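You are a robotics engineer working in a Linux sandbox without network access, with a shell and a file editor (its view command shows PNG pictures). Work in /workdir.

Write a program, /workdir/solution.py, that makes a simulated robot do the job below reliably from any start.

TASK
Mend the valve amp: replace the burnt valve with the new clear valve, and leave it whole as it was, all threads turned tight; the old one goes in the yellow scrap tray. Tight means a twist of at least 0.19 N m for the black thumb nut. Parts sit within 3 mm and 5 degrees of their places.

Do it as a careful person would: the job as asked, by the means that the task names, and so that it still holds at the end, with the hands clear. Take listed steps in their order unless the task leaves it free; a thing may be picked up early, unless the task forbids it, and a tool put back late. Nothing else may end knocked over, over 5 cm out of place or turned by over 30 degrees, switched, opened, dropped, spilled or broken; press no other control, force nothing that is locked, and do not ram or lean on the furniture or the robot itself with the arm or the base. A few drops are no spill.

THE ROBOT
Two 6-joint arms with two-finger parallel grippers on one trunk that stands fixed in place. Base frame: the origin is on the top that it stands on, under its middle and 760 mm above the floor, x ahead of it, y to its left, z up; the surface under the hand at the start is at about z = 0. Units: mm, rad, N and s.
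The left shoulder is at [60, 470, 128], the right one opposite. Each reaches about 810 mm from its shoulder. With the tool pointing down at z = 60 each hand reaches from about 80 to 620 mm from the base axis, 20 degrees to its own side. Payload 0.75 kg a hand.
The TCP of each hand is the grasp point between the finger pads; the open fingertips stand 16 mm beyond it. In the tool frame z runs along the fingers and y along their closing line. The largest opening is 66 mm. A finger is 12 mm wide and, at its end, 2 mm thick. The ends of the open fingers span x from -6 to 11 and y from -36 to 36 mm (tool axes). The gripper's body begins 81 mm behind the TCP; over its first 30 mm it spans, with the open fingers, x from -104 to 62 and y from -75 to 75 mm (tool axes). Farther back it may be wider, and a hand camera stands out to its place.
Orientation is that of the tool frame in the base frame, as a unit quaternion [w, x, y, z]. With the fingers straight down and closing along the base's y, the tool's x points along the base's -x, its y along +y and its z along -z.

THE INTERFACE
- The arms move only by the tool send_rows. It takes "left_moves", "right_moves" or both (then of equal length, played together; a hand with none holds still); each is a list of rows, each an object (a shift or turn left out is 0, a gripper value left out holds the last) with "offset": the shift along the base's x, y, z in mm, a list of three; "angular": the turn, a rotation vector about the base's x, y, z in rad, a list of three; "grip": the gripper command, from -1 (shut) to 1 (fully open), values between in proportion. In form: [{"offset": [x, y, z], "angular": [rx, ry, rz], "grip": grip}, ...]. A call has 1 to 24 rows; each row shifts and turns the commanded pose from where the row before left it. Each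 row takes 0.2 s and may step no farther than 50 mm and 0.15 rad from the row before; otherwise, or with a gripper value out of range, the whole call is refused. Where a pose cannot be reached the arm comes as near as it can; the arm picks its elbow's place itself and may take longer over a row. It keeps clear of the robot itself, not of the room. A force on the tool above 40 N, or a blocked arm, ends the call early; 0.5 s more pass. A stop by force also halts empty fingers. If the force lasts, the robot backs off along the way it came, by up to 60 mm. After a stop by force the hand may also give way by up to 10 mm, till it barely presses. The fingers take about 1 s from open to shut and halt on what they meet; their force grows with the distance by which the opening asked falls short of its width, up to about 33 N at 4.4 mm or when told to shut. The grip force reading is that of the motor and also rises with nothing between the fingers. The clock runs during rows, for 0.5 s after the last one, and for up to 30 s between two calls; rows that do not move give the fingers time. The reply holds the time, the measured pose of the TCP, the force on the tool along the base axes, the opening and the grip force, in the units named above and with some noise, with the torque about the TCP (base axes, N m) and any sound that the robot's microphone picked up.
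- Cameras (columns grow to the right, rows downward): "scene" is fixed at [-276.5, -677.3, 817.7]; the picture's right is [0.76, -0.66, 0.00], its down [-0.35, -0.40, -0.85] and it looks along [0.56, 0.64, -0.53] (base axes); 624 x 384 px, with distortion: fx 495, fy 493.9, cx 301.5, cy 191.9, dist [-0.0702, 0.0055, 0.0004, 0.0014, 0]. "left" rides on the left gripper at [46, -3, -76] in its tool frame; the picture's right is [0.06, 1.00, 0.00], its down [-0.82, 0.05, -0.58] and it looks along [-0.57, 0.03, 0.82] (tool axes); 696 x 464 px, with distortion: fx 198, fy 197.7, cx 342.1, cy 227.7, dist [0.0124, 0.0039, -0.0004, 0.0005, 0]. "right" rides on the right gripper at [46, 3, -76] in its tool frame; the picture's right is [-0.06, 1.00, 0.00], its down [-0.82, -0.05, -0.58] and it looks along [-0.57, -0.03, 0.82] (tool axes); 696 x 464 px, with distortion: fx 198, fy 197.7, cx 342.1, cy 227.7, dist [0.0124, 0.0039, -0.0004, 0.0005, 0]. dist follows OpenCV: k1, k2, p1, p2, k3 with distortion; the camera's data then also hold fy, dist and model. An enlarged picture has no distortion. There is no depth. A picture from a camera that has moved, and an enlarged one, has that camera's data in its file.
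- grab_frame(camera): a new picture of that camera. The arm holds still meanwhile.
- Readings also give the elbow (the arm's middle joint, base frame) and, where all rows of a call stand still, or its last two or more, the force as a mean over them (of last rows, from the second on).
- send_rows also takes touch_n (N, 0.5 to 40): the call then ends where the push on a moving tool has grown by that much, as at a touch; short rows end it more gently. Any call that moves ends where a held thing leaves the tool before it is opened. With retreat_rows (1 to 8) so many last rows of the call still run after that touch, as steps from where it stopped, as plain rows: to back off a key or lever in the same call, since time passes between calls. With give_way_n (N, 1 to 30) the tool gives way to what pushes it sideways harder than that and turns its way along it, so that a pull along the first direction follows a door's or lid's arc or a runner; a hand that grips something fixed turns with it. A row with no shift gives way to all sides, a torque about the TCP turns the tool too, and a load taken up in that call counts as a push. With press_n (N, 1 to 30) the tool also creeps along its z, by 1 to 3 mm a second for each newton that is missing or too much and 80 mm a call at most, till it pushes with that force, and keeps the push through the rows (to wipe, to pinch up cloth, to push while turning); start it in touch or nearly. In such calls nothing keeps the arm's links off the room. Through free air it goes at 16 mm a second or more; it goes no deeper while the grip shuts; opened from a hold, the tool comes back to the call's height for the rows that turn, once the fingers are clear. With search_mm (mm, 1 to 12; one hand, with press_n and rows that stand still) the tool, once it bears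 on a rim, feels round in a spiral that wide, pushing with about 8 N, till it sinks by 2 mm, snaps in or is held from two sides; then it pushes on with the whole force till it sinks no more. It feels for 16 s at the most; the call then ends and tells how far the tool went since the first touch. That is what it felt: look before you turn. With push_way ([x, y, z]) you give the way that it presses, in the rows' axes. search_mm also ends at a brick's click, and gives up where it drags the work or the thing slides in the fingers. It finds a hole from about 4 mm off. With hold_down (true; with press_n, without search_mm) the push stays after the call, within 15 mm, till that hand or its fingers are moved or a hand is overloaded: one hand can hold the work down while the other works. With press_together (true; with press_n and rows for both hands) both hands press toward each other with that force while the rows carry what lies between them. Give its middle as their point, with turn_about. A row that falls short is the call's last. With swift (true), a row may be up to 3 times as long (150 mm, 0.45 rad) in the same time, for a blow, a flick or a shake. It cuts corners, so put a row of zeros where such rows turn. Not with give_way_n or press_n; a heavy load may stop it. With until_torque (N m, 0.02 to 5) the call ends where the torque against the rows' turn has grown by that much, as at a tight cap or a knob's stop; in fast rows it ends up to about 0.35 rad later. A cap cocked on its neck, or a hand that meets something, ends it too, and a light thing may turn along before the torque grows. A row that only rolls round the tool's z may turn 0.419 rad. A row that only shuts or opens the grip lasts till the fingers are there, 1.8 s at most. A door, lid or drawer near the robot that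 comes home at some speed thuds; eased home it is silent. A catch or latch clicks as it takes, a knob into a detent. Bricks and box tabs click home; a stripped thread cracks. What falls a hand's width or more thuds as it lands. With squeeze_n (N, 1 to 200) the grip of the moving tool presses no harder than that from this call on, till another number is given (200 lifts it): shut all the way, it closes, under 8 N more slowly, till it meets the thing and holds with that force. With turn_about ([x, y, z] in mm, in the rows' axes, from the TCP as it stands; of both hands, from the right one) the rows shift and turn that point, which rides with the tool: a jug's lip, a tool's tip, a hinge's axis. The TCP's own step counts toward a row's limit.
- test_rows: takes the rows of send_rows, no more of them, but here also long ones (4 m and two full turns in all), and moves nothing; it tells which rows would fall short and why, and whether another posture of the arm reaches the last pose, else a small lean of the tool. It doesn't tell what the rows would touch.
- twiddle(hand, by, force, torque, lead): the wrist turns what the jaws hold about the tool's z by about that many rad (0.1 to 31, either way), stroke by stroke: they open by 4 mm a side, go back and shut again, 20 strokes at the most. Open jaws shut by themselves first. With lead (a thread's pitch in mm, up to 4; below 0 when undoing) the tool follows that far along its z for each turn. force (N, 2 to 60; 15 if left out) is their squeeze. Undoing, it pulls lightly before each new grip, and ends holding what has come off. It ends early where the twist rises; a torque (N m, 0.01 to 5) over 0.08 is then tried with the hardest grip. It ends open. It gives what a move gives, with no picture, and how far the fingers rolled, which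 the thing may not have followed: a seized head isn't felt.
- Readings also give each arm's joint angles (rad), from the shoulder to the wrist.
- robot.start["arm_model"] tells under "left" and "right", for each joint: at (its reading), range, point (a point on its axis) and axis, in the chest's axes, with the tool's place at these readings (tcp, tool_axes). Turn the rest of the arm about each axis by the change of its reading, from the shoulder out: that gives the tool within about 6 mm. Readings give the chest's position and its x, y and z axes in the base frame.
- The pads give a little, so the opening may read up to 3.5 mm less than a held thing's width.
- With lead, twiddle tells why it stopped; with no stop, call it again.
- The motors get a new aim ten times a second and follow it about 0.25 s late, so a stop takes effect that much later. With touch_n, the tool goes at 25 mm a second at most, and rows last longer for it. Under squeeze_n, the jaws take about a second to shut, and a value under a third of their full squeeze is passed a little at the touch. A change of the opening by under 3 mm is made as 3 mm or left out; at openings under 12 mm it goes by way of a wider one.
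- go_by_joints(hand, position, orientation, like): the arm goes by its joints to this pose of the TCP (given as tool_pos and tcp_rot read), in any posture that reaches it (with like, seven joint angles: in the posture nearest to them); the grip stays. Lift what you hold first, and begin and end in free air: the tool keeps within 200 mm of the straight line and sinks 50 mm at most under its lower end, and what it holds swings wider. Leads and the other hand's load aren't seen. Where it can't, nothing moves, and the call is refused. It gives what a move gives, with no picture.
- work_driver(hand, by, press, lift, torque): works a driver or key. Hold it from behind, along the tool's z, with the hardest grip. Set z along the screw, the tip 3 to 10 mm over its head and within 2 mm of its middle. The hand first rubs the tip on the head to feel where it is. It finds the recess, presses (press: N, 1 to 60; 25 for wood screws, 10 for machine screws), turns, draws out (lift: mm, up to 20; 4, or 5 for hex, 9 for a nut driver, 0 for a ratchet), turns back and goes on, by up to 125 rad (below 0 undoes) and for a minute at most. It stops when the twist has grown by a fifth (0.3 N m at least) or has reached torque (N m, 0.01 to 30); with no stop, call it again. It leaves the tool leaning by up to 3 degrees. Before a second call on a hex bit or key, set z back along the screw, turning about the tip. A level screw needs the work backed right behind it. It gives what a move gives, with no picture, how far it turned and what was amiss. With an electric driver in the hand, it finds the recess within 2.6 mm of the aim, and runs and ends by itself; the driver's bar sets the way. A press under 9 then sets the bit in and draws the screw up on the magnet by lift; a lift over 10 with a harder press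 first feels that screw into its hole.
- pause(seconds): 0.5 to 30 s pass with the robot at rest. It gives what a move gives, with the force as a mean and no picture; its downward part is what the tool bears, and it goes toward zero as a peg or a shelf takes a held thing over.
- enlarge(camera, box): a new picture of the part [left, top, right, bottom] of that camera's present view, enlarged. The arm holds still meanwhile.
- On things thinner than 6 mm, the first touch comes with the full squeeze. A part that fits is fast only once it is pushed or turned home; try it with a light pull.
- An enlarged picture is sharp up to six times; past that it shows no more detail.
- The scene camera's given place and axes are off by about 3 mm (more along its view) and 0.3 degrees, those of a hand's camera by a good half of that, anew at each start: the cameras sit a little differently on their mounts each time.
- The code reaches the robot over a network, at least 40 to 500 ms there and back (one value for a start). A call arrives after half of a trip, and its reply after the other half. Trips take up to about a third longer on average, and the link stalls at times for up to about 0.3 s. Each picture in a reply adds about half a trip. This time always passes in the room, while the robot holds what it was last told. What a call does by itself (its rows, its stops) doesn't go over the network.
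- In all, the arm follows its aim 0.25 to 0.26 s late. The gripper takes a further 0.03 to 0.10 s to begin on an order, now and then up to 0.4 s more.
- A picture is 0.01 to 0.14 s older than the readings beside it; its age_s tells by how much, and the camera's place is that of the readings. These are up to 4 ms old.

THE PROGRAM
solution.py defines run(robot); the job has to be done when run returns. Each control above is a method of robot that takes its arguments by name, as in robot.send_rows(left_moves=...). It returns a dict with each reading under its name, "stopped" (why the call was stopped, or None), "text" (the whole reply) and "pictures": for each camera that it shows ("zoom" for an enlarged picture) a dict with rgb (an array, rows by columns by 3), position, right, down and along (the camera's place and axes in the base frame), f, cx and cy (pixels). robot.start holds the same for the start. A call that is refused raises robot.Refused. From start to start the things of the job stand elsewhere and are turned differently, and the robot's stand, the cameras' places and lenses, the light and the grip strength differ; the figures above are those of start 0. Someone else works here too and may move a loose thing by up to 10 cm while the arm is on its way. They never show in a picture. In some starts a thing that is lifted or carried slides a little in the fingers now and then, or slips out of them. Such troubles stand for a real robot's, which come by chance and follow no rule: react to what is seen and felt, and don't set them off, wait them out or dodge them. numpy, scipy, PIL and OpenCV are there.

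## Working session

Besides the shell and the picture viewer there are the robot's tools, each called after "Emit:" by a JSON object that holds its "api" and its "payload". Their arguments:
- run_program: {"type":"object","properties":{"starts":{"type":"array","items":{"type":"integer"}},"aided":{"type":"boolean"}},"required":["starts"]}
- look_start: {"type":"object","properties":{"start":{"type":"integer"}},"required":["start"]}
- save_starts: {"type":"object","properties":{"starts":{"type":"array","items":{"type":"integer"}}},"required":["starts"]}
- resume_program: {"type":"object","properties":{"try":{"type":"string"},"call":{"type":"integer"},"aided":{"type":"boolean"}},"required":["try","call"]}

Start 0 reads:
t: 0.0
left_tool_pos: [268.8, 322.1, 352.1]
left_tcp_rot: [-0.008, 0.0, 1.0, 0.006]
left_wrist_force: [0.1, 0.1, 0.0]
left_torque: [-0.02, 0.0, -0.01]
left_opening: 66.1
left_grip_force: 0.0
left_joint angles: [0.618, -0.248, 0.0, 1.412, 0.0, 1.997, 0.616]
left_elbow: [47.1, 479.2, 433.0]
right_tool_pos: [300.0, -469.9, 323.5]
right_tcp_rot: [-0.009, 0.003, 1.0, 0.001]
right_wrist_force: [0.5, 0.1, -0.2]
right_torque: [0.0, 0.0, 0.0]
right_opening: 66.1
right_grip_force: 0.0
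right_joint angles: [0.0, -0.333, 0.0, 1.592, 0.002, 1.902, 0.003]
right_elbow: [18.0, -470.0, 431.2]
chest position: [0.2, -0.0, 128.0]
chest axes: [[1.0, 0.0, 0.0], [0.0, 1.0, 0.0], [0.0, 0.0, 1.0]]
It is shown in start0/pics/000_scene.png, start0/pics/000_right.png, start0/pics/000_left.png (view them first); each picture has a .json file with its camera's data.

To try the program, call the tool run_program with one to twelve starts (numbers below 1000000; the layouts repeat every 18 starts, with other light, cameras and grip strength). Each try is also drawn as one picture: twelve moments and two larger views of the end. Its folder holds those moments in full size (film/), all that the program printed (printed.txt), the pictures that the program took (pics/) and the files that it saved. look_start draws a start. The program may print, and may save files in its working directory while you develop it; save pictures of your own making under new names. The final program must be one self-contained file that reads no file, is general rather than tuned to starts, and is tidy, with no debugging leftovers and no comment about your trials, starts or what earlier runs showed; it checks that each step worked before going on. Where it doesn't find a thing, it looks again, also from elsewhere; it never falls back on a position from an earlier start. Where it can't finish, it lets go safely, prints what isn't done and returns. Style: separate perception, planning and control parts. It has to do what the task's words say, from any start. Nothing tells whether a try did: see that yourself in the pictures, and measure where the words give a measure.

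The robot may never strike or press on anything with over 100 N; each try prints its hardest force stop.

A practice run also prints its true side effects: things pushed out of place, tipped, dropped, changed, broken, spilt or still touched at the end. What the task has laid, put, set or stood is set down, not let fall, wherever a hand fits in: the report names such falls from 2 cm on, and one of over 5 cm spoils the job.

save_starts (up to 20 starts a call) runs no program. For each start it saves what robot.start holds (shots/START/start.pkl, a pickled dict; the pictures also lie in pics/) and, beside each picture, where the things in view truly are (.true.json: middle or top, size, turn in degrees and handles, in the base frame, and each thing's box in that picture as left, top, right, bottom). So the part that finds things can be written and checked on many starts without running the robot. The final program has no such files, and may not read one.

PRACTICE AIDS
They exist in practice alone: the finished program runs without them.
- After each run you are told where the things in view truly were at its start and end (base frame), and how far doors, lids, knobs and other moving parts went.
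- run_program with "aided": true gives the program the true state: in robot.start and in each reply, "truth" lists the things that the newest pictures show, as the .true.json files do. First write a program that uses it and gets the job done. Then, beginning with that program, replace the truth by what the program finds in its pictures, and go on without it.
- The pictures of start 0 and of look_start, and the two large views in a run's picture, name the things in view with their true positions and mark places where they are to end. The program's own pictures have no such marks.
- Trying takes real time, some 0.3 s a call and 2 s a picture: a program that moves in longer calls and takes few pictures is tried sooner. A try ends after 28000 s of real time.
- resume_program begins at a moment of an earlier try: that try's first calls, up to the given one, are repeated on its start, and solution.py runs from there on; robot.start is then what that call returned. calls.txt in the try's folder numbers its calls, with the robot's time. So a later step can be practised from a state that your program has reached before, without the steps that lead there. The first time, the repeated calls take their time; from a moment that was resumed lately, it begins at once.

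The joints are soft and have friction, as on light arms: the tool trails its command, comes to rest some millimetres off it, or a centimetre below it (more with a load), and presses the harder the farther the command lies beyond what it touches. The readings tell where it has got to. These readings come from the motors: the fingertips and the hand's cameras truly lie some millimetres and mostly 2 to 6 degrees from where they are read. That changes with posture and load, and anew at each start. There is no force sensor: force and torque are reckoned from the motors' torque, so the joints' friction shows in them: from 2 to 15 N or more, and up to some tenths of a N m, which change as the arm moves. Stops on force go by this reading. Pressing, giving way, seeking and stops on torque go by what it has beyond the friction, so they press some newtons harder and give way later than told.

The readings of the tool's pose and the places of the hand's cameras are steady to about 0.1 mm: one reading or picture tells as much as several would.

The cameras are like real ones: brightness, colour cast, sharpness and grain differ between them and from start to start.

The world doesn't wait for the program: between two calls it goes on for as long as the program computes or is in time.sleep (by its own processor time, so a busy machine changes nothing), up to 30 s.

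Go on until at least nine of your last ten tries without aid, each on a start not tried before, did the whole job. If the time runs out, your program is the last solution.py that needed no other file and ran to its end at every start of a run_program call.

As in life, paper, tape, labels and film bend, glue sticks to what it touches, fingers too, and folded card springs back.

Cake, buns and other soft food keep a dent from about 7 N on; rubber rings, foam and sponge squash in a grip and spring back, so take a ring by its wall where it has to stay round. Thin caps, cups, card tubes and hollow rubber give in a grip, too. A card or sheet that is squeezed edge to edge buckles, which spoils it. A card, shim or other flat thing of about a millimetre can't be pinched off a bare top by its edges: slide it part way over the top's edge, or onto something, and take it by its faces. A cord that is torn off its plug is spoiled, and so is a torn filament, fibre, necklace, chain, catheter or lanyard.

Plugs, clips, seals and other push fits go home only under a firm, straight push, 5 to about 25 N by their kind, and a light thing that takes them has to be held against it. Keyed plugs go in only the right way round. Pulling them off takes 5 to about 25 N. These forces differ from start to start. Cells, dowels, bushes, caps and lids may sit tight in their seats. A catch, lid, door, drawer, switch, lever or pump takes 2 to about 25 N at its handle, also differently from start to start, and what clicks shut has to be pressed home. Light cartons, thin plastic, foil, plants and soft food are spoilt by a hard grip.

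```bash
cd /workdir; ls -laR . | head -50; cat start0/pics/*.json; nproc; free -g; python3 --version
```

```text
.:
total 16
drwxr-xr-x  4 agent agent 4096 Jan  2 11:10 .
drwxr-xr-x 22 root  root  4096 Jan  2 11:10 ..
drwxr-xr-x  2 agent agent 4096 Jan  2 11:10 pics
drwxr-xr-x  3 agent agent 4096 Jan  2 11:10 start0

./pics:
total 8
drwxr-xr-x 2 agent agent 4096 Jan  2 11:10 .
drwxr-xr-x 4 agent agent 4096 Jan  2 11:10 ..

./start0:
total 12
drwxr-xr-x 3 agent agent 4096 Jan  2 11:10 .
drwxr-xr-x 4 agent agent 4096 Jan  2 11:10 ..
drwxr-xr-x 2 agent agent 4096 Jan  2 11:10 pics

./start0/pics:
total 1332
drwxr-xr-x 2 agent agent   4096 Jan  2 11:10 .
drwxr-xr-x 3 agent agent   4096 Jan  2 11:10 ..
-rw-r--r-- 1 agent agent    272 Jan  1  1970 000_left.json
-rw-r--r-- 1 agent agent 448679 Jan  1  1970 000_left.png
-rw-r--r-- 1 agent agent    276 Jan  1  1970 000_right.json
-rw-r--r-- 1 agent agent 462314 Jan  1  1970 000_right.png
-rw-r--r-- 1 agent agent    271 Jan  1  1970 000_scene.json
-rw-r--r-- 1 agent agent 426594 Jan  1  1970 000_scene.png
{"position": [222.3, 318.3, 429.3], "right": [-0.0603, 0.9981, 0.0119], "down": [0.8254, 0.0432, 0.563], "along": [0.5613, 0.0438, -0.8264], "f": 198.0, "cx": 342.1, "cy": 227.7, "fy": 197.7, "dist": [0.0124, 0.0039, -0.0004, 0.0005, 0], "model": "radial", "age_s": 0.036}{"position": [255.0, -467.4, 400.6], "right": [0.0646, 0.9979, -0.0014], "down": [0.8267, -0.0527, 0.5601], "along": [0.5589, -0.0373, -0.8284], "f": 198.0, "cx": 342.1, "cy": 227.7, "fy": 197.7, "dist": [0.0124, 0.0039, -0.0004, 0.0005, 0], "model": "radial", "age_s": 0.023}{"position": [-276.5, -677.3, 817.7], "right": [0.7552, -0.6555, 0.0], "down": [-0.3472, -0.4, -0.8482], "along": [0.556, 0.6405, -0.5297], "f": 495.0, "cx": 301.5, "cy": 191.9, "fy": 493.9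, "dist": [-0.0702, 0.0055, 0.0004, 0.0014, 0], "model": "radial", "age_s": 0.078}2
               total        used        free      shared  buff/cache   available
Mem:               3           0           3           0           0           3
Swap:              0           0           0
Python 3.13.15
```

View /workdir/start0/pics/000_scene.png

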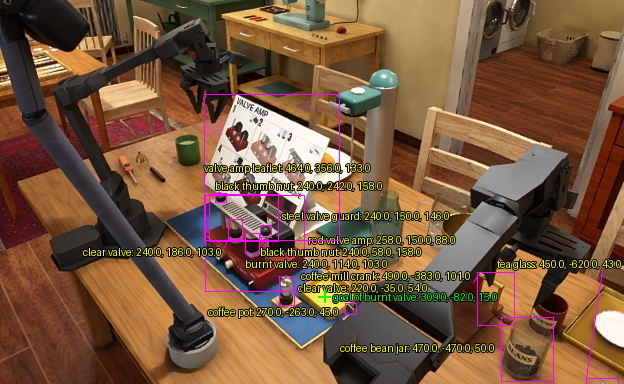

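View /workdir/start0/pics/000_right.png

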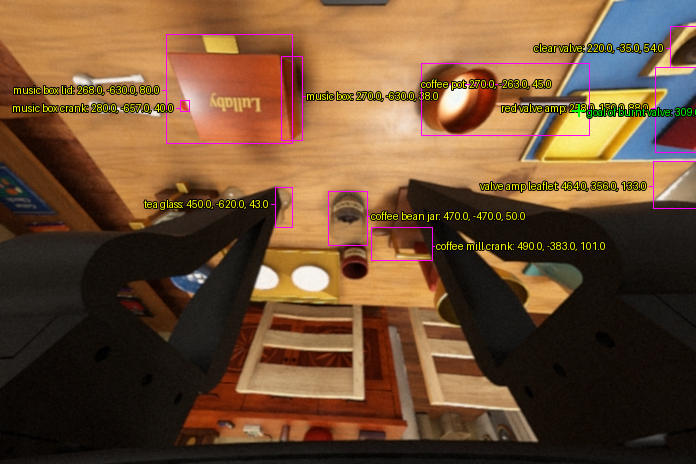

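View /workdir/start0/pics/000_left.png

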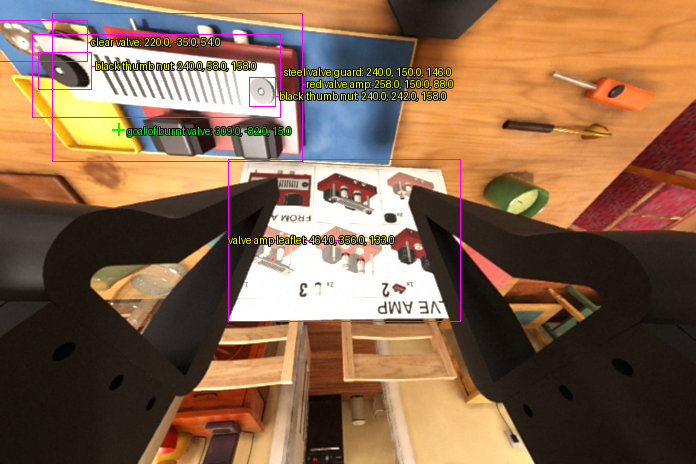

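Emit:
{"api": "save_starts", "payload": {"starts": [0,1,2,3,4,5,6,7,8,9,10,11,12,13,14,15,16,17]}}

```text
shots/0: start.pkl, pics/000_scene.true.json, pics/000_right.true.json, pics/000_left.true.json
shots/1: start.pkl, pics/000_scene.true.json, pics/000_right.true.json, pics/000_left.true.json
shots/2: start.pkl, pics/000_scene.true.json, pics/000_right.true.json, pics/000_left.true.json
shots/3: start.pkl, pics/000_scene.true.json, pics/000_right.true.json, pics/000_left.true.json
shots/4: start.pkl, pics/000_scene.true.json, pics/000_right.true.json, pics/000_left.true.json
shots/5: start.pkl, pics/000_scene.true.json, pics/000_right.true.json, pics/000_left.true.json
shots/6: start.pkl, pics/000_scene.true.json, pics/000_right.true.json, pics/000_left.true.json
shots/7: start.pkl, pics/000_scene.true.json, pics/000_right.true.json, pics/000_left.true.json
shots/8: start.pkl, pics/000_scene.true.json, pics/000_right.true.json, pics/000_left.true.json
shots/9: start.pkl, pics/000_scene.true.json, pics/000_right.true.json, pics/000_left.true.json
shots/10: start.pkl, pics/000_scene.true.json, pics/000_right.true.json, pics/000_left.true.json
shots/11: start.pkl, pics/000_scene.true.json, pics/000_right.true.json, pics/000_left.true.json
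shots/12: start.pkl, pics/000_scene.true.json, pics/000_right.true.json, pics/000_left.true.json
shots/13: start.pkl, pics/000_scene.true.json, pics/000_right.true.json, pics/000_left.true.json
shots/14: start.pkl, pics/000_scene.true.json, pics/000_right.true.json, pics/000_left.true.json
shots/15: start.pkl, pics/000_scene.true.json, pics/000_right.true.json, pics/000_left.true.json
shots/16: start.pkl, pics/000_scene.true.json, pics/000_right.true.json, pics/000_left.true.json
shots/17: start.pkl, pics/000_scene.true.json, pics/000_right.true.json, pics/000_left.true.json
```

```bash
cd /workdir; ls shots/0 shots/0/pics; cat shots/0/pics/000_scene.true.json; echo; python3 -c "
import pickle
d=pickle.load(open('shots/0/start.pkl','rb'))
for k,v in d.items():
    if k=='pictures':
        for c,p in v.items(): print(c,{a:(b if a!='rgb' else b.shape) for a,b in p.items()})
    else: print(repr(k),v)
"
```

```text
shots/0:
pics
start.pkl

shots/0/pics:
000_left.json
000_left.png
000_left.true.json
000_right.json
000_right.png
000_right.true.json
000_scene.json
000_scene.png
000_scene.true.json
{"time_s": 0.0, "things": [{"name": "red valve amp", "centre": [258.0, 150.0, 88.0], "size": [230.0, 154.0, 153.0], "yaw": -90.0, "tilt": 0, "foot_top_z": [11.0, 164.0], "box": [205, 195, 304, 291]}, {"name": "steel valve guard", "centre": [240.0, 150.0, 146.0], "size": [212.0, 48.0, 13.0], "yaw": -90.0, "tilt": 0, "foot_top_z": [139.0, 152.0], "box": [209, 194, 278, 241]}, {"name": "clear valve", "centre": [240.0, 186.0, 103.0], "size": [32.0, 32.0, 79.0], "yaw": -90.0, "tilt": 0, "foot_top_z": [63.0, 142.0], "box": [228, 219, 242, 238]}, {"name": "clear valve", "centre": [220.0, -35.0, 54.0], "size": [32.0, 32.0, 79.0], "yaw": -90.0, "tilt": 0, "foot_top_z": [14.0, 93.0], "box":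 [279, 276, 294, 305]}, {"name": "black thumb nut", "centre": [240.0, 242.0, 158.0], "size": [25.0, 25.0, 12.0], "yaw": -90.0, "tilt": 0, "foot_top_z": [152.0, 164.0], "box": [215, 193, 226, 202]}, {"name": "black thumb nut", "centre": [240.0, 58.0, 158.0], "size": [25.0, 25.0, 12.0], "yaw": -90.0, "tilt": 0, "foot_top_z": [152.0, 164.0], "box": [260, 225, 271, 237]}, {"name": "burnt valve", "centre": [240.0, 114.0, 103.0], "size": [32.0, 32.0, 79.0], "yaw": -90.0, "tilt": 0, "foot_top_z": [63.0, 142.0], "box": [245, 233, 259, 253]}, {"name": "amp scrap", "top": [309.0, -82.0, 15.0], "size": [104.0, 94.0], "yaw": -90.0}, {"name": "music box lid", "centre": [268.0, -630.0, 80.0], "handles": [[208.0, -630.0, 80.0]], "moves": "turns", "axis": [0.0, 1.0, 0.0], "pivot": [322.0, -630.0, 78.0], "now": -0.0, "shut_open": [0.0, 100.0]}, {"name": "coffee mill crank", "centre": [490.0, -383.0, 101.0], "handles": [[490.0, -407.0, 73.0]], "moves": "turns", "axis": [0.0, 1.0, 0.0], "pivot": [490.0, -323.0, 143.0], "now": 0.0, "shut_open": [0.0, 360.0], "box": [477, 272, 514, 325]}, {"name": "valve amp leaflet", "centre": [464.0, 356.0, 133.0], "size": [420.0, 193.0, 265.0], "yaw": -90.0, "tilt": 0, "foot_top_z": [0.0, 265.0], "box": [204, 94, 339, 240]}, {"name": "coffee bean jar", "centre": [470.0, -470.0, 50.0], "size": [74.0, 74.0, 100.0], "yaw": -90.0, "tilt": 0, "foot_top_z": [0.0, 100.0], "box": [501, 317, 553, 381]}, {"name": "music box crank", "centre": [280.0, -657.0, 40.0], "handles": [[280.0, -739.0, 17.0]], "moves": "turns", "axis": [0.0, 1.0, 0.0], "pivot": [280.0, -701.0, 45.0], "now": 0.0, "shut_open": [0.0, 360.0]}, {"name": "music box", "centre": [270.0, -630.0, 38.0], "size": [140.0, 100.0, 75.0], "yaw": -90.0, "tilt": 0, "foot_top_z": [0.0, 75.0]}, {"name": "coffee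 pot", "centre": [270.0, -263.0, 45.0], "size": [179.0, 85.0, 90.0], "yaw": 90.0, "tilt": 0, "foot_top_z": [0.0, 90.0], "handles": [[270.0, -210.0, 74.0]], "box": [345, 303, 356, 314]}, {"name": "tea glass", "centre": [450.0, -620.0, 43.0], "size": [58.0, 57.0, 86.0], "yaw": 90.0, "tilt": 0, "foot_top_z": [0.0, 86.0], "box": [586, 378, 618, 392]}]}
'stopped' None
'text' t: 0.0
left_tool_pos: [268.8, 322.1, 352.1]
left_tcp_rot: [-0.008, 0.0, 1.0, 0.006]
left_wrist_force: [0.1, 0.1, 0.0]
left_torque: [-0.02, 0.0, -0.01]
left_opening: 66.1
left_grip_force: 0.0
left_joint angles: [0.618, -0.248, 0.0, 1.412, 0.0, 1.997, 0.616]
left_elbow: [47.1, 479.2, 433.0]
right_tool_pos: [300.0, -469.9, 323.5]
right_tcp_rot: [-0.009, 0.003, 1.0, 0.001]
right_wrist_force: [0.5, 0.1, -0.2]
right_torque: [0.0, 0.0, 0.0]
right_opening: 66.1
right_grip_force: 0.0
right_joint angles: [0.0, -0.333, 0.0, 1.592, 0.002, 1.902, 0.003]
right_elbow: [18.0, -470.0, 431.2]
chest position: [0.2, -0.0, 128.0]
chest axes: [[1.0, 0.0, 0.0], [0.0, 1.0, 0.0], [0.0, 0.0, 1.0]]
't' 0.0
'left_tool_pos' [268.8, 322.1, 352.1]
'left_tcp_rot' [-0.008, 0.0, 1.0, 0.006]
'left_wrist_force' [0.1, 0.1, 0.0]
'left_torque' [-0.02, 0.0, -0.01]
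'left_opening' 66.1
'left_grip_force' 0.0
'left_joint angles' [0.618, -0.248, 0.0, 1.412, 0.0, 1.997, 0.616]
'left_elbow' [47.1, 479.2, 433.0]
'right_tool_pos' [300.0, -469.9, 323.5]
'right_tcp_rot' [-0.009, 0.003, 1.0, 0.001]
'right_wrist_force' [0.5, 0.1, -0.2]
'right_torque' [0.0, 0.0, 0.0]
'right_opening' 66.1
'right_grip_force' 0.0
'right_joint angles' [0.0, -0.333, 0.0, 1.592, 0.002, 1.902, 0.003]
'right_elbow' [18.0, -470.0, 431.2]
'chest position' [0.2, -0.0, 128.0]
'chest axes' [[1.0, 0.0, 0.0], [0.0, 1.0, 0.0], [0.0, 0.0, 1.0]]
scene {'position': array([-276.5, -677.3,  817.7]), 'right': array([ 0.7552, -0.6555,  0.    ]), 'down': array([-0.3472, -0.4   , -0.8482]), 'along': array([ 0.556 ,  0.6405, -0.5297]), 'f': 495.0, 'cx': 301.5, 'cy': 191.9, 'fy': 493.9, 'dist': array([-0.0702,  0.0055,  0.0004,  0.0014,  0.    ]), 'model': 'radial', 'age_s': 0.078, 'rgb': (384, 624, 3)}
right {'position': array([ 255. , -467.4,  400.6]), 'right': array([ 0.0646,  0.9979, -0.0014]), 'down': array([ 0.8267, -0.0527,  0.5601]), 'along': array([ 0.5589, -0.0373, -0.8284]), 'f': 198.0, 'cx': 342.1, 'cy': 227.7, 'fy': 197.7, 'dist': array([ 0.0124,  0.0039, -0.0004,  0.0005,  0.    ]), 'model': 'radial', 'age_s': 0.023, 'rgb': (464, 696, 3)}
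left {'position': array([222.3, 318.3, 429.3]), 'right': array([-0.0603,  0.9981,  0.0119]), 'down': array([0.8254, 0.0432, 0.563 ]), 'along': array([ 0.5613,  0.0438, -0.8264]), 'f': 198.0, 'cx': 342.1, 'cy': 227.7, 'fy': 197.7, 'dist': array([ 0.0124,  0.0039, -0.0004,  0.0005,  0.    ]), 'model': 'radial', 'age_s': 0.036, 'rgb': (464, 696, 3)}
'arm_model' {'left': {'at': [0.61715, -0.24749, 0.00017, 1.41284, -0.00035, 1.99683, 0.6168], 'range': [[-3.05433, 3.05433], [-1.81514, 1.22173], [0.0, 0.0], [0.03491, 3.10669], [-3.05433, 3.05433], [-1.8326, 2.19911], [-3.05433, 3.05433]], 'point': [[60.0, 470.0, -48.0], [60.0, 470.0, 0.0], [60.0, 470.0, 0.0], [47.1, 479.1, 305.5], [197.0, 372.8, 384.4], [271.9, 319.6, 423.9], [270.2, 320.8, 319.1]], 'axis': [[0.0, 0.0, -1.0], [0.5788, 0.8155, 0.0], [0.0, 0.0, 0.0], [0.5788, 0.8155, 0.0], [-0.7493, 0.5318, -0.3946], [0.5787, 0.8155, 0.0003], [0.0165, -0.012, 0.9998]], 'slides': [False, False, False, False, False, False, False], 'tcp': [268.7, 322.0, 224.2], 'tool_axes': [[-0.9999, -0.0006, 0.0157], [-0.0004, 0.9999, 0.012], [-0.0157, 0.012, -0.9998]]}, 'right': {'at': [-0.00052, -0.33283, 0.0, 1.59104, 0.00105, 1.90258, 0.00401], 'range': [[-3.05433, 3.05433], [-1.81514, 1.22173], [0.0, 0.0], [0.03491, 3.10669], [-3.05433, 3.05433], [-1.8326, 2.19911], [-3.05433, 3.05433]], 'point': [[60.0, -470.0, -48.0], [60.0, -470.0, 0.0], [60.0, -470.0, 0.0], [18.2, -470.0, 303.0], [208.5, -470.1, 364.5], [303.7, -470.1, 395.3], [301.7, -470.0, 290.6]], 'axis': [[0.0, 0.0, 1.0], [0.0005, 1.0, 0.0], [0.0, 0.0, 0.0], [0.0005, 1.0, 0.0], [0.9515, -0.0005, 0.3076], [0.0002, 1.0, 0.0011], [-0.0192, 0.0011, -0.9998]], 'slides': [False, False, False, False, False, False, False], 'tcp': [299.9, -469.9, 195.6], 'tool_axes': [[-0.9998, 0.005, 0.0184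], [0.005, 1.0, 0.001], [-0.0184, 0.0011, -0.9998]]}}
```

```bash
cd /workdir; python3 -c "
import json,pickle
for s in range(18):
    seen={}
    for c in ['scene','left','right']:
        for t in json.load(open(f'shots/{s}/pics/000_{c}.true.json'))['things']:
            seen[(t['name'],tuple(t.get('centre',t.get('top'))))]=t
    d=pickle.load(open(f'shots/{s}/start.pkl','rb'))
    print('---',s,d['left_tool_pos'],d['right_tool_pos'],d['chest position'],d['pictures']['scene']['position'],d['pictures']['scene']['f'], d['pictures']['left']['f'],d['arm_model']['left']['point'][0])
    oth=[]
    for (n,c),t in sorted(seen.items()):
        if 'valve' in n or 'nut' in n or 'scrap' in n: print('   ',n,c,t.get('size'),t.get('yaw'),t.get('foot_top_z'))
        else: oth.append(n+str([int(x) for x in c]))
    print('    other:',oth)
"
```

```text
--- 0 [268.8, 322.1, 352.1] [300.0, -469.9, 323.5] [0.2, -0.0, 128.0] [-276.5 -677.3  817.7] 495.0 198.0 [60.0, 470.0, -48.0]
    amp scrap (309.0, -82.0, 15.0) [104.0, 94.0] -90.0 None
    black thumb nut (240.0, 58.0, 158.0) [25.0, 25.0, 12.0] -90.0 [152.0, 164.0]
    black thumb nut (240.0, 242.0, 158.0) [25.0, 25.0, 12.0] -90.0 [152.0, 164.0]
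    burnt valve (240.0, 114.0, 103.0) [32.0, 32.0, 79.0] -90.0 [63.0, 142.0]
    clear valve (220.0, -35.0, 54.0) [32.0, 32.0, 79.0] -90.0 [14.0, 93.0]
    clear valve (240.0, 186.0, 103.0) [32.0, 32.0, 79.0] -90.0 [63.0, 142.0]
    red valve amp (258.0, 150.0, 88.0) [230.0, 154.0, 153.0] -90.0 [11.0, 164.0]
    steel valve guard (240.0, 150.0, 146.0) [212.0, 48.0, 13.0] -90.0 [139.0, 152.0]
    valve amp leaflet (464.0, 356.0, 133.0) [420.0, 193.0, 265.0] -90.0 [0.0, 265.0]
    other: ['coffee bean jar[470, -470, 50]', 'coffee mill crank[490, -383, 101]', 'coffee pot[270, -263, 45]', 'music box[270, -630, 38]', 'music box crank[280, -657, 40]', 'music box lid[268, -630, 80]', 'tea glass[450, -620, 43]']
--- 1 [305.7, 328.6, 358.3] [299.9, -470.8, 323.8] [0.2, -0.0, 127.9] [-141.2  543.9 1039.3] 495.0 198.0 [60.0, 470.0, -48.0]
    amp scrap (309.0, -82.0, 15.0) [104.0, 94.0] -90.0 None
    black thumb nut (240.0, 58.0, 158.0) [25.0, 25.0, 12.0] -90.0 [152.0, 164.0]
    black thumb nut (240.0, 242.0, 158.0) [25.0, 25.0, 12.0] -90.0 [152.0, 164.0]
    burnt valve (240.0, 114.0, 103.0) [32.0, 32.0, 79.0] -90.0 [63.0, 142.0]
    clear valve (220.0, -35.0, 54.0) [32.0, 32.0, 79.0] -90.0 [14.0, 93.0]
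    clear valve (240.0, 186.0, 103.0) [32.0, 32.0, 79.0] -90.0 [63.0, 142.0]
    red valve amp (258.0, 150.0, 88.0) [230.0, 154.0, 153.0] -90.0 [11.0, 164.0]
    steel valve guard (240.0, 150.0, 146.0) [212.0, 48.0, 13.0] -90.0 [139.0, 152.0]
    valve amp leaflet (464.0, 356.0, 133.0) [420.0, 193.0, 265.0] -90.0 [0.0, 265.0]
    other: ['coffee bean jar[470, -470, 50]', 'coffee mill crank[490, -383, 101]', 'coffee pot[270, -263, 45]', 'music box[270, -630, 38]', 'music box crank[280, -657, 40]', 'music box lid[268, -630, 80]', 'soda stand head[530, 70, 385]']
--- 2 [284.6, 308.0, 360.9] [299.7, -469.8, 324.1] [0.2, 0.1, 128.0] [-267.4 -553.7  941.2] 495.0 198.0 [60.0, 470.0, -48.0]
    amp scrap (309.0, -82.0, 15.0) [104.0, 94.0] -90.0 None
    black thumb nut (240.0, 58.0, 158.0) [25.0, 25.0, 12.0] -90.0 [152.0, 164.0]
    black thumb nut (240.0, 242.0, 158.0) [25.0, 25.0, 12.0] -90.0 [152.0, 164.0]
    burnt valve (240.0, 114.0, 103.0) [32.0, 32.0, 79.0] -90.0 [63.0, 142.0]
    clear valve (220.0, -35.0, 54.0) [32.0, 32.0, 79.0] -90.0 [14.0, 93.0]
    clear valve (240.0, 186.0, 103.0) [32.0, 32.0, 79.0] -90.0 [63.0, 142.0]
    red valve amp (258.0, 150.0, 88.0) [230.0, 154.0, 153.0] -90.0 [11.0, 164.0]
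    steel valve guard (240.0, 150.0, 146.0) [212.0, 48.0, 13.0] -90.0 [139.0, 152.0]
    valve amp leaflet (464.0, 356.0, 133.0) [420.0, 193.0, 265.0] -90.0 [0.0, 265.0]
    other: ['coffee bean jar[470, -470, 50]', 'coffee mill crank[490, -383, 101]', 'coffee pot[270, -263, 45]', 'music box[270, -630, 38]', 'music box crank[280, -657, 40]', 'music box lid[268, -630, 80]', 'soda stand head[530, 70, 385]']
--- 3 [277.9, 351.8, 364.5] [299.7, -470.1, 323.2] [-0.1, -0.1, 128.0] [-428.5  738.2 1219. ] 495.0 198.0 [60.0, 470.0, -48.0]
    amp scrap (309.0, -82.0, 15.0) [104.0, 94.0] -90.0 None
    black thumb nut (240.0, 58.0, 158.0) [25.0, 25.0, 12.0] -90.0 [152.0, 164.0]
    black thumb nut (240.0, 242.0, 158.0) [25.0, 25.0, 12.0] -90.0 [152.0, 164.0]
    burnt valve (240.0, 114.0, 103.0) [32.0, 32.0, 79.0] -90.0 [63.0, 142.0]
    clear valve (220.0, -35.0, 54.0) [32.0, 32.0, 79.0] -90.0 [14.0, 93.0]
    clear valve (240.0, 186.0, 103.0) [32.0, 32.0, 79.0] -90.0 [63.0, 142.0]
    red valve amp (258.0, 150.0, 88.0) [230.0, 154.0, 153.0] -90.0 [11.0, 164.0]
    steel valve guard (240.0, 150.0, 146.0) [212.0, 48.0, 13.0] -90.0 [139.0, 152.0]
    valve amp leaflet (464.0, 356.0, 133.0) [420.0, 193.0, 265.0] -90.0 [0.0, 265.0]
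    other: ['coffee bean jar[470, -470, 50]', 'coffee mill crank[490, -383, 101]', 'coffee pot[270, -263, 45]', 'music box[270, -630, 38]', 'music box crank[280, -657, 40]', 'music box lid[268, -630, 80]', 'tea glass[450, -620, 43]']
--- 4 [288.5, 304.7, 357.0] [300.1, -469.6, 323.5] [0.0, -0.1, 128.0] [-403.1  642.4 1295.2] 495.0 198.0 [60.0, 470.0, -48.0]
    amp scrap (309.0, -82.0, 15.0) [104.0, 94.0] -90.0 None
    black thumb nut (240.0, 58.0, 158.0) [25.0, 25.0, 12.0] -90.0 [152.0, 164.0]
    black thumb nut (240.0, 242.0, 158.0) [25.0, 25.0, 12.0] -90.0 [152.0, 164.0]
    burnt valve (240.0, 114.0, 103.0) [32.0, 32.0, 79.0] -90.0 [63.0, 142.0]
    clear valve (220.0, -35.0, 54.0) [32.0, 32.0, 79.0] -90.0 [14.0, 93.0]
    clear valve (240.0, 186.0, 103.0) [32.0, 32.0, 79.0] -90.0 [63.0, 142.0]
    red valve amp (258.0, 150.0, 88.0) [230.0, 154.0, 153.0] -90.0 [11.0, 164.0]
    steel valve guard (240.0, 150.0, 146.0) [212.0, 48.0, 13.0] -90.0 [139.0, 152.0]
    valve amp leaflet (464.0, 356.0, 133.0) [420.0, 193.0, 265.0] -90.0 [0.0, 265.0]
    other: ['coffee bean jar[470, -470, 50]', 'coffee mill crank[490, -383, 101]', 'coffee pot[270, -263, 45]', 'music box crank[280, -657, 40]', 'music box lid[268, -630, 80]', 'soda siphon stand gas button[530, 70, 411]', 'soda stand head[530, 70, 385]']
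--- 5 [299.1, 293.8, 318.9] [299.9, -469.2, 323.2] [-0.2, 0.1, 128.3] [-308. -661.  806.] 495.0 198.0 [60.0, 470.0, -48.0]
    amp scrap (309.0, -82.0, 15.0) [104.0, 94.0] -90.0 None
    black thumb nut (240.0, 58.0, 158.0) [25.0, 25.0, 12.0] -90.0 [152.0, 164.0]
    black thumb nut (240.0, 242.0, 158.0) [25.0, 25.0, 12.0] -90.0 [152.0, 164.0]
    burnt valve (240.0, 114.0, 103.0) [32.0, 32.0, 79.0] -90.0 [63.0, 142.0]
    clear valve (220.0, -35.0, 54.0) [32.0, 32.0, 79.0] -90.0 [14.0, 93.0]
    clear valve (240.0, 186.0, 103.0) [32.0, 32.0, 79.0] -90.0 [63.0, 142.0]
    red valve amp (258.0, 150.0, 88.0) [230.0, 154.0, 153.0] -90.0 [11.0, 164.0]
    steel valve guard (240.0, 150.0, 146.0) [212.0, 48.0, 13.0] -90.0 [139.0, 152.0]
    valve amp leaflet (464.0, 356.0, 133.0) [420.0, 193.0, 265.0] -90.0 [0.0, 265.0]
    other: ['coffee bean jar[470, -470, 50]', 'coffee mill crank[490, -383, 101]', 'coffee pot[270, -263, 45]', 'music box crank[280, -657, 40]', 'music box lid[268, -630, 80]', 'soda siphon stand gas button[530, 70, 411]', 'soda stand head[530, 70, 385]']
--- 6 [285.7, 306.7, 358.9] [300.2, -469.7, 323.5] [-0.0, 0.0, 127.8] [-394.4 -520.3  873.8] 495.0 198.0 [60.0, 470.0, -48.0]
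    amp scrap (309.0, -82.0, 15.0) [104.0, 94.0] -90.0 None
    black thumb nut (240.0, 58.0, 158.0) [25.0, 25.0, 12.0] -90.0 [152.0, 164.0]
    black thumb nut (240.0, 242.0, 158.0) [25.0, 25.0, 12.0] -90.0 [152.0, 164.0]
    burnt valve (240.0, 114.0, 103.0) [32.0, 32.0, 79.0] -90.0 [63.0, 142.0]
    clear valve (220.0, -35.0, 54.0) [32.0, 32.0, 79.0] -90.0 [14.0, 93.0]
    clear valve (240.0, 186.0, 103.0) [32.0, 32.0, 79.0] -90.0 [63.0, 142.0]
    red valve amp (258.0, 150.0, 88.0) [230.0, 154.0, 153.0] -90.0 [11.0, 164.0]
    steel valve guard (240.0, 150.0, 146.0) [212.0, 48.0, 13.0] -90.0 [139.0, 152.0]
    valve amp leaflet (464.0, 356.0, 133.0) [420.0, 193.0, 265.0] -90.0 [0.0, 265.0]
    other: ['coffee bean jar[470, -470, 50]', 'coffee mill crank[490, -383, 101]', 'coffee pot[270, -263, 45]', 'music box[270, -630, 38]', 'music box crank[280, -657, 40]', 'music box lid[268, -630, 80]', 'soda stand head[530, 70, 385]']
--- 7 [343.8, 360.5, 318.9] [300.2, -470.1, 324.0] [0.0, 0.2, 128.2] [-319.  -648.4  813.4] 495.0 198.0 [60.0, 470.0, -48.0]
    amp scrap (309.0, -82.0, 15.0) [104.0, 94.0] -90.0 None
    black thumb nut (240.0, 58.0, 158.0) [25.0, 25.0, 12.0] -90.0 [152.0, 164.0]
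    black thumb nut (240.0, 242.0, 158.0) [25.0, 25.0, 12.0] -90.0 [152.0, 164.0]
    burnt valve (240.0, 114.0, 103.0) [32.0, 32.0, 79.0] -90.0 [63.0, 142.0]
    clear valve (220.0, -35.0, 54.0) [32.0, 32.0, 79.0] -90.0 [14.0, 93.0]
    clear valve (240.0, 186.0, 103.0) [32.0, 32.0, 79.0] -90.0 [63.0, 142.0]
    red valve amp (258.0, 150.0, 88.0) [230.0, 154.0, 153.0] -90.0 [11.0, 164.0]
    steel valve guard (240.0, 150.0, 146.0) [212.0, 48.0, 13.0] -90.0 [139.0, 152.0]
    valve amp leaflet (464.0, 356.0, 133.0) [420.0, 193.0, 265.0] -90.0 [0.0, 265.0]
    other: ['coffee bean jar[470, -470, 50]', 'coffee mill crank[490, -383, 101]', 'coffee pot[270, -263, 45]', 'music box[270, -630, 38]', 'music box crank[280, -657, 40]', 'music box lid[268, -630, 80]', 'soda stand head[530, 70, 385]']
--- 8 [325.9, 436.6, 319.5] [300.0, -469.9, 323.6] [0.2, 0.1, 128.1] [-87.9 734.5 896.5] 495.0 198.0 [60.0, 470.0, -48.0]
    amp scrap (309.0, -82.0, 15.0) [104.0, 94.0] -90.0 None
    black thumb nut (240.0, 58.0, 158.0) [25.0, 25.0, 12.0] -90.0 [152.0, 164.0]
    black thumb nut (240.0, 242.0, 158.0) [25.0, 25.0, 12.0] -90.0 [152.0, 164.0]
    burnt valve (240.0, 114.0, 103.0) [32.0, 32.0, 79.0] -90.0 [63.0, 142.0]
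    clear valve (220.0, -35.0, 54.0) [32.0, 32.0, 79.0] -90.0 [14.0, 93.0]
    red valve amp (258.0, 150.0, 88.0) [230.0, 154.0, 153.0] -90.0 [11.0, 164.0]
    steel valve guard (240.0, 150.0, 146.0) [212.0, 48.0, 13.0] -90.0 [139.0, 152.0]
    valve amp leaflet (464.0, 356.0, 133.0) [420.0, 193.0, 265.0] -90.0 [0.0, 265.0]
    other: ['coffee bean jar[470, -470, 50]', 'coffee mill[503, -290, 118]', 'coffee mill crank[490, -383, 101]', 'coffee pot[270, -263, 45]', 'music box[270, -630, 38]', 'music box crank[280, -657, 40]', 'music box lid[268, -630, 80]', 'tea glass[450, -620, 43]']
--- 9 [334.8, 387.7, 319.1] [300.1, -469.5, 323.9] [-0.2, 0.0, 128.0] [-217.8 -674.3  855.4] 495.0 198.0 [60.0, 470.0, -48.0]
    amp scrap (309.0, -82.0, 15.0) [104.0, 94.0] -90.0 None
    black thumb nut (240.0, 58.0, 158.0) [25.0, 25.0, 12.0] -90.0 [152.0, 164.0]
    black thumb nut (240.0, 242.0, 158.0) [25.0, 25.0, 12.0] -90.0 [152.0, 164.0]
    burnt valve (240.0, 114.0, 103.0) [32.0, 32.0, 79.0] -90.0 [63.0, 142.0]
    clear valve (220.0, -35.0, 54.0) [32.0, 32.0, 79.0] -90.0 [14.0, 93.0]
    clear valve (240.0, 186.0, 103.0) [32.0, 32.0, 79.0] -90.0 [63.0, 142.0]
    red valve amp (258.0, 150.0, 88.0) [230.0, 154.0, 153.0] -90.0 [11.0, 164.0]
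    steel valve guard (240.0, 150.0, 146.0) [212.0, 48.0, 13.0] -90.0 [139.0, 152.0]
    valve amp leaflet (464.0, 356.0, 133.0) [420.0, 193.0, 265.0] -90.0 [0.0, 265.0]
    other: ['coffee bean jar[470, -470, 50]', 'coffee mill[503, -290, 118]', 'coffee mill crank[490, -383, 101]', 'coffee pot[270, -263, 45]', 'music box[270, -630, 38]', 'music box crank[280, -657, 40]', 'music box lid[268, -630, 80]']
--- 10 [314.9, 385.9, 319.1] [300.2, -470.2, 323.5] [0.1, -0.1, 128.1] [-419.   575.8 1325. ] 495.0 198.0 [60.0, 470.0, -48.0]
    amp scrap (309.0, -82.0, 15.0) [104.0, 94.0] -90.0 None
    black thumb nut (240.0, 58.0, 158.0) [25.0, 25.0, 12.0] -90.0 [152.0, 164.0]
    black thumb nut (240.0, 242.0, 158.0) [25.0, 25.0, 12.0] -90.0 [152.0, 164.0]
    burnt valve (240.0, 114.0, 103.0) [32.0, 32.0, 79.0] -90.0 [63.0, 142.0]
    clear valve (220.0, -35.0, 54.0) [32.0, 32.0, 79.0] -90.0 [14.0, 93.0]
    clear valve (240.0, 186.0, 103.0) [32.0, 32.0, 79.0] -90.0 [63.0, 142.0]
    red valve amp (258.0, 150.0, 88.0) [230.0, 154.0, 153.0] -90.0 [11.0, 164.0]
    steel valve guard (240.0, 150.0, 146.0) [212.0, 48.0, 13.0] -90.0 [139.0, 152.0]
    valve amp leaflet (464.0, 356.0, 133.0) [420.0, 193.0, 265.0] -90.0 [0.0, 265.0]
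    other: ['coffee bean jar[470, -470, 50]', 'coffee mill crank[490, -383, 101]', 'coffee pot[270, -263, 45]', 'music box[270, -630, 38]', 'music box crank[280, -657, 40]', 'music box lid[268, -630, 80]', 'tea glass[450, -620, 43]']
--- 11 [365.0, 445.8, 318.9] [300.1, -469.6, 323.8] [-0.0, 0.1, 128.0] [-251.8 -704.   796.3] 495.0 198.0 [60.0, 470.0, -48.0]
    amp scrap (309.0, -82.0, 15.0) [104.0, 94.0] -90.0 None
    black thumb nut (240.0, 58.0, 158.0) [25.0, 25.0, 12.0] -90.0 [152.0, 164.0]
    black thumb nut (240.0, 242.0, 158.0) [25.0, 25.0, 12.0] -90.0 [152.0, 164.0]
    burnt valve (240.0, 114.0, 103.0) [32.0, 32.0, 79.0] -90.0 [63.0, 142.0]
    clear valve (220.0, -35.0, 54.0) [32.0, 32.0, 79.0] -90.0 [14.0, 93.0]
    clear valve (240.0, 186.0, 103.0) [32.0, 32.0, 79.0] -90.0 [63.0, 142.0]
    red valve amp (258.0, 150.0, 88.0) [230.0, 154.0, 153.0] -90.0 [11.0, 164.0]
    steel valve guard (240.0, 150.0, 146.0) [212.0, 48.0, 13.0] -90.0 [139.0, 152.0]
    valve amp leaflet (464.0, 356.0, 133.0) [420.0, 193.0, 265.0] -90.0 [0.0, 265.0]
    other: ['coffee bean jar[470, -470, 50]', 'coffee mill crank[490, -383, 101]', 'coffee pot[270, -263, 45]', 'music box[270, -630, 38]', 'music box crank[280, -657, 40]', 'music box lid[268, -630, 80]', 'tea glass[450, -620, 43]']
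--- 12 [341.9, 433.1, 319.2] [300.0, -469.8, 323.6] [0.1, -0.1, 127.9] [-300.6 -474.1  981.6] 495.0 198.0 [60.0, 470.0, -48.0]
    amp scrap (309.0, -82.0, 15.0) [104.0, 94.0] -90.0 None
    black thumb nut (240.0, 58.0, 158.0) [25.0, 25.0, 12.0] -90.0 [152.0, 164.0]
    black thumb nut (240.0, 242.0, 158.0) [25.0, 25.0, 12.0] -90.0 [152.0, 164.0]
    burnt valve (240.0, 114.0, 103.0) [32.0, 32.0, 79.0] -90.0 [63.0, 142.0]
    clear valve (220.0, -35.0, 54.0) [32.0, 32.0, 79.0] -90.0 [14.0, 93.0]
    clear valve (240.0, 186.0, 103.0) [32.0, 32.0, 79.0] -90.0 [63.0, 142.0]
    red valve amp (258.0, 150.0, 88.0) [230.0, 154.0, 153.0] -90.0 [11.0, 164.0]
    steel valve guard (240.0, 150.0, 146.0) [212.0, 48.0, 13.0] -90.0 [139.0, 152.0]
    valve amp leaflet (464.0, 356.0, 133.0) [420.0, 193.0, 265.0] -90.0 [0.0, 265.0]
    other: ['coffee bean jar[470, -470, 50]', 'coffee mill crank[490, -383, 101]', 'coffee pot[270, -263, 45]', 'music box[270, -630, 38]', 'music box crank[280, -657, 40]', 'music box lid[268, -630, 80]', 'tea glass[450, -620, 43]']
--- 13 [288.3, 376.7, 319.7] [300.3, -469.8, 323.6] [-0.0, 0.3, 128.0] [-226.9 -658.6  873.3] 495.0 198.0 [60.0, 470.0, -48.0]
    amp scrap (309.0, -82.0, 15.0) [104.0, 94.0] -90.0 None
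    black thumb nut (240.0, 58.0, 158.0) [25.0, 25.0, 12.0] -90.0 [152.0, 164.0]
    black thumb nut (240.0, 242.0, 158.0) [25.0, 25.0, 12.0] -90.0 [152.0, 164.0]
    burnt valve (240.0, 114.0, 103.0) [32.0, 32.0, 79.0] -90.0 [63.0, 142.0]
    clear valve (220.0, -35.0, 54.0) [32.0, 32.0, 79.0] -90.0 [14.0, 93.0]
    clear valve (240.0, 186.0, 103.0) [32.0, 32.0, 79.0] -90.0 [63.0, 142.0]
    red valve amp (258.0, 150.0, 88.0) [230.0, 154.0, 153.0] -90.0 [11.0, 164.0]
    steel valve guard (240.0, 150.0, 146.0) [212.0, 48.0, 13.0] -90.0 [139.0, 152.0]
    valve amp leaflet (464.0, 356.0, 133.0) [420.0, 193.0, 265.0] -90.0 [0.0, 265.0]
    other: ['coffee bean jar[470, -470, 50]', 'coffee mill crank[490, -383, 101]', 'coffee pot[270, -263, 45]', 'music box[270, -630, 38]', 'music box crank[280, -657, 40]', 'music box lid[268, -630, 80]', 'tea glass[450, -620, 43]']
--- 14 [294.3, 388.1, 319.6] [300.4, -469.3, 324.0] [0.1, 0.1, 127.8] [-323.9  744.3 1270.9] 495.0 198.0 [60.0, 470.0, -48.0]
    amp scrap (309.0, -82.0, 15.0) [104.0, 94.0] -90.0 None
    black thumb nut (240.0, 58.0, 158.0) [25.0, 25.0, 12.0] -90.0 [152.0, 164.0]
    black thumb nut (240.0, 242.0, 158.0) [25.0, 25.0, 12.0] -90.0 [152.0, 164.0]
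    burnt valve (240.0, 114.0, 103.0) [32.0, 32.0, 79.0] -90.0 [63.0, 142.0]
    clear valve (220.0, -35.0, 54.0) [32.0, 32.0, 79.0] -90.0 [14.0, 93.0]
    clear valve (240.0, 186.0, 103.0) [32.0, 32.0, 79.0] -90.0 [63.0, 142.0]
    red valve amp (258.0, 150.0, 88.0) [230.0, 154.0, 153.0] -90.0 [11.0, 164.0]
    steel valve guard (240.0, 150.0, 146.0) [212.0, 48.0, 13.0] -90.0 [139.0, 152.0]
    valve amp leaflet (464.0, 356.0, 133.0) [420.0, 193.0, 265.0] -90.0 [0.0, 265.0]
    other: ['coffee bean jar[470, -470, 50]', 'coffee mill crank[490, -383, 101]', 'coffee pot[270, -263, 45]', 'music box[270, -630, 38]', 'music box crank[280, -657, 40]', 'music box lid[268, -630, 80]', 'tea glass[450, -620, 43]']
--- 15 [249.7, 336.9, 357.5] [300.2, -470.5, 323.9] [-0.1, 0.0, 128.0] [-304.9 -518.6  947.8] 495.0 198.0 [60.0, 470.0, -48.0]
    amp scrap (309.0, -82.0, 15.0) [104.0, 94.0] -90.0 None
    black thumb nut (240.0, 58.0, 158.0) [25.0, 25.0, 12.0] -90.0 [152.0, 164.0]
    black thumb nut (240.0, 242.0, 158.0) [25.0, 25.0, 12.0] -90.0 [152.0, 164.0]
    burnt valve (240.0, 114.0, 103.0) [32.0, 32.0, 79.0] -90.0 [63.0, 142.0]
    clear valve (220.0, -35.0, 54.0) [32.0, 32.0, 79.0] -90.0 [14.0, 93.0]
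    clear valve (240.0, 186.0, 103.0) [32.0, 32.0, 79.0] -90.0 [63.0, 142.0]
    red valve amp (258.0, 150.0, 88.0) [230.0, 154.0, 153.0] -90.0 [11.0, 164.0]
    steel valve guard (240.0, 150.0, 146.0) [212.0, 48.0, 13.0] -90.0 [139.0, 152.0]
    valve amp leaflet (464.0, 356.0, 133.0) [420.0, 193.0, 265.0] -90.0 [0.0, 265.0]
    other: ['coffee bean jar[470, -470, 50]', 'coffee mill crank[490, -383, 101]', 'coffee pot[270, -263, 45]', 'music box[270, -630, 38]', 'music box crank[280, -657, 40]', 'music box lid[268, -630, 80]', 'tea glass[450, -620, 43]']
--- 16 [298.3, 333.4, 361.3] [299.8, -469.9, 323.7] [-0.1, 0.2, 128.0] [-189.7 -624.5  928.1] 495.0 198.0 [60.0, 470.0, -48.0]
    amp scrap (309.0, -82.0, 15.0) [104.0, 94.0] -90.0 None
    black thumb nut (240.0, 58.0, 158.0) [25.0, 25.0, 12.0] -90.0 [152.0, 164.0]
    black thumb nut (240.0, 242.0, 158.0) [25.0, 25.0, 12.0] -90.0 [152.0, 164.0]
    burnt valve (240.0, 114.0, 103.0) [32.0, 32.0, 79.0] -90.0 [63.0, 142.0]
    clear valve (220.0, -35.0, 54.0) [32.0, 32.0, 79.0] -90.0 [14.0, 93.0]
    clear valve (240.0, 186.0, 103.0) [32.0, 32.0, 79.0] -90.0 [63.0, 142.0]
    red valve amp (258.0, 150.0, 88.0) [230.0, 154.0, 153.0] -90.0 [11.0, 164.0]
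    steel valve guard (240.0, 150.0, 146.0) [212.0, 48.0, 13.0] -90.0 [139.0, 152.0]
    valve amp leaflet (464.0, 356.0, 133.0) [420.0, 193.0, 265.0] -90.0 [0.0, 265.0]
    other: ['coffee bean jar[470, -470, 50]', 'coffee mill crank[490, -383, 101]', 'coffee pot[270, -263, 45]', 'music box[270, -630, 38]', 'music box crank[280, -657, 40]', 'music box lid[268, -630, 80]', 'soda stand head[530, 70, 385]']
--- 17 [250.2, 336.4, 360.7] [300.0, -469.9, 323.5] [-0.2, -0.0, 127.9] [-278.2 -585.3  910.5] 495.0 198.0 [60.0, 470.0, -48.0]
    amp scrap (309.0, -82.0, 15.0) [104.0, 94.0] -90.0 None
    black thumb nut (240.0, 58.0, 158.0) [25.0, 25.0, 12.0] -90.0 [152.0, 164.0]
    black thumb nut (240.0, 242.0, 158.0) [25.0, 25.0, 12.0] -90.0 [152.0, 164.0]
    burnt valve (240.0, 114.0, 103.0) [32.0, 32.0, 79.0] -90.0 [63.0, 142.0]
    clear valve (220.0, -35.0, 54.0) [32.0, 32.0, 79.0] -90.0 [14.0, 93.0]
    clear valve (240.0, 186.0, 103.0) [32.0, 32.0, 79.0] -90.0 [63.0, 142.0]
    red valve amp (258.0, 150.0, 88.0) [230.0, 154.0, 153.0] -90.0 [11.0, 164.0]
    steel valve guard (240.0, 150.0, 146.0) [212.0, 48.0, 13.0] -90.0 [139.0, 152.0]
    valve amp leaflet (464.0, 356.0, 133.0) [420.0, 193.0, 265.0] -90.0 [0.0, 265.0]
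    other: ['coffee bean jar[470, -470, 50]', 'coffee mill crank[490, -383, 101]', 'coffee pot[270, -263, 45]', 'music box[270, -630, 38]', 'music box crank[280, -657, 40]', 'music box lid[268, -630, 80]', 'tea glass[450, -620, 43]']
```

```bash
cd /workdir; mkdir -p v; python3 -c "
from PIL import Image
for k in range(3):
    W=Image.new('RGB',(624*2,384*3))
    for i in range(6):
        W.paste(Image.open(f'shots/{k*6+i}/pics/000_scene.png'),((i%2)*624,(i//2)*384))
    W.save(f'v/scenes{k}.png')
"
```

```text
(no output)
```

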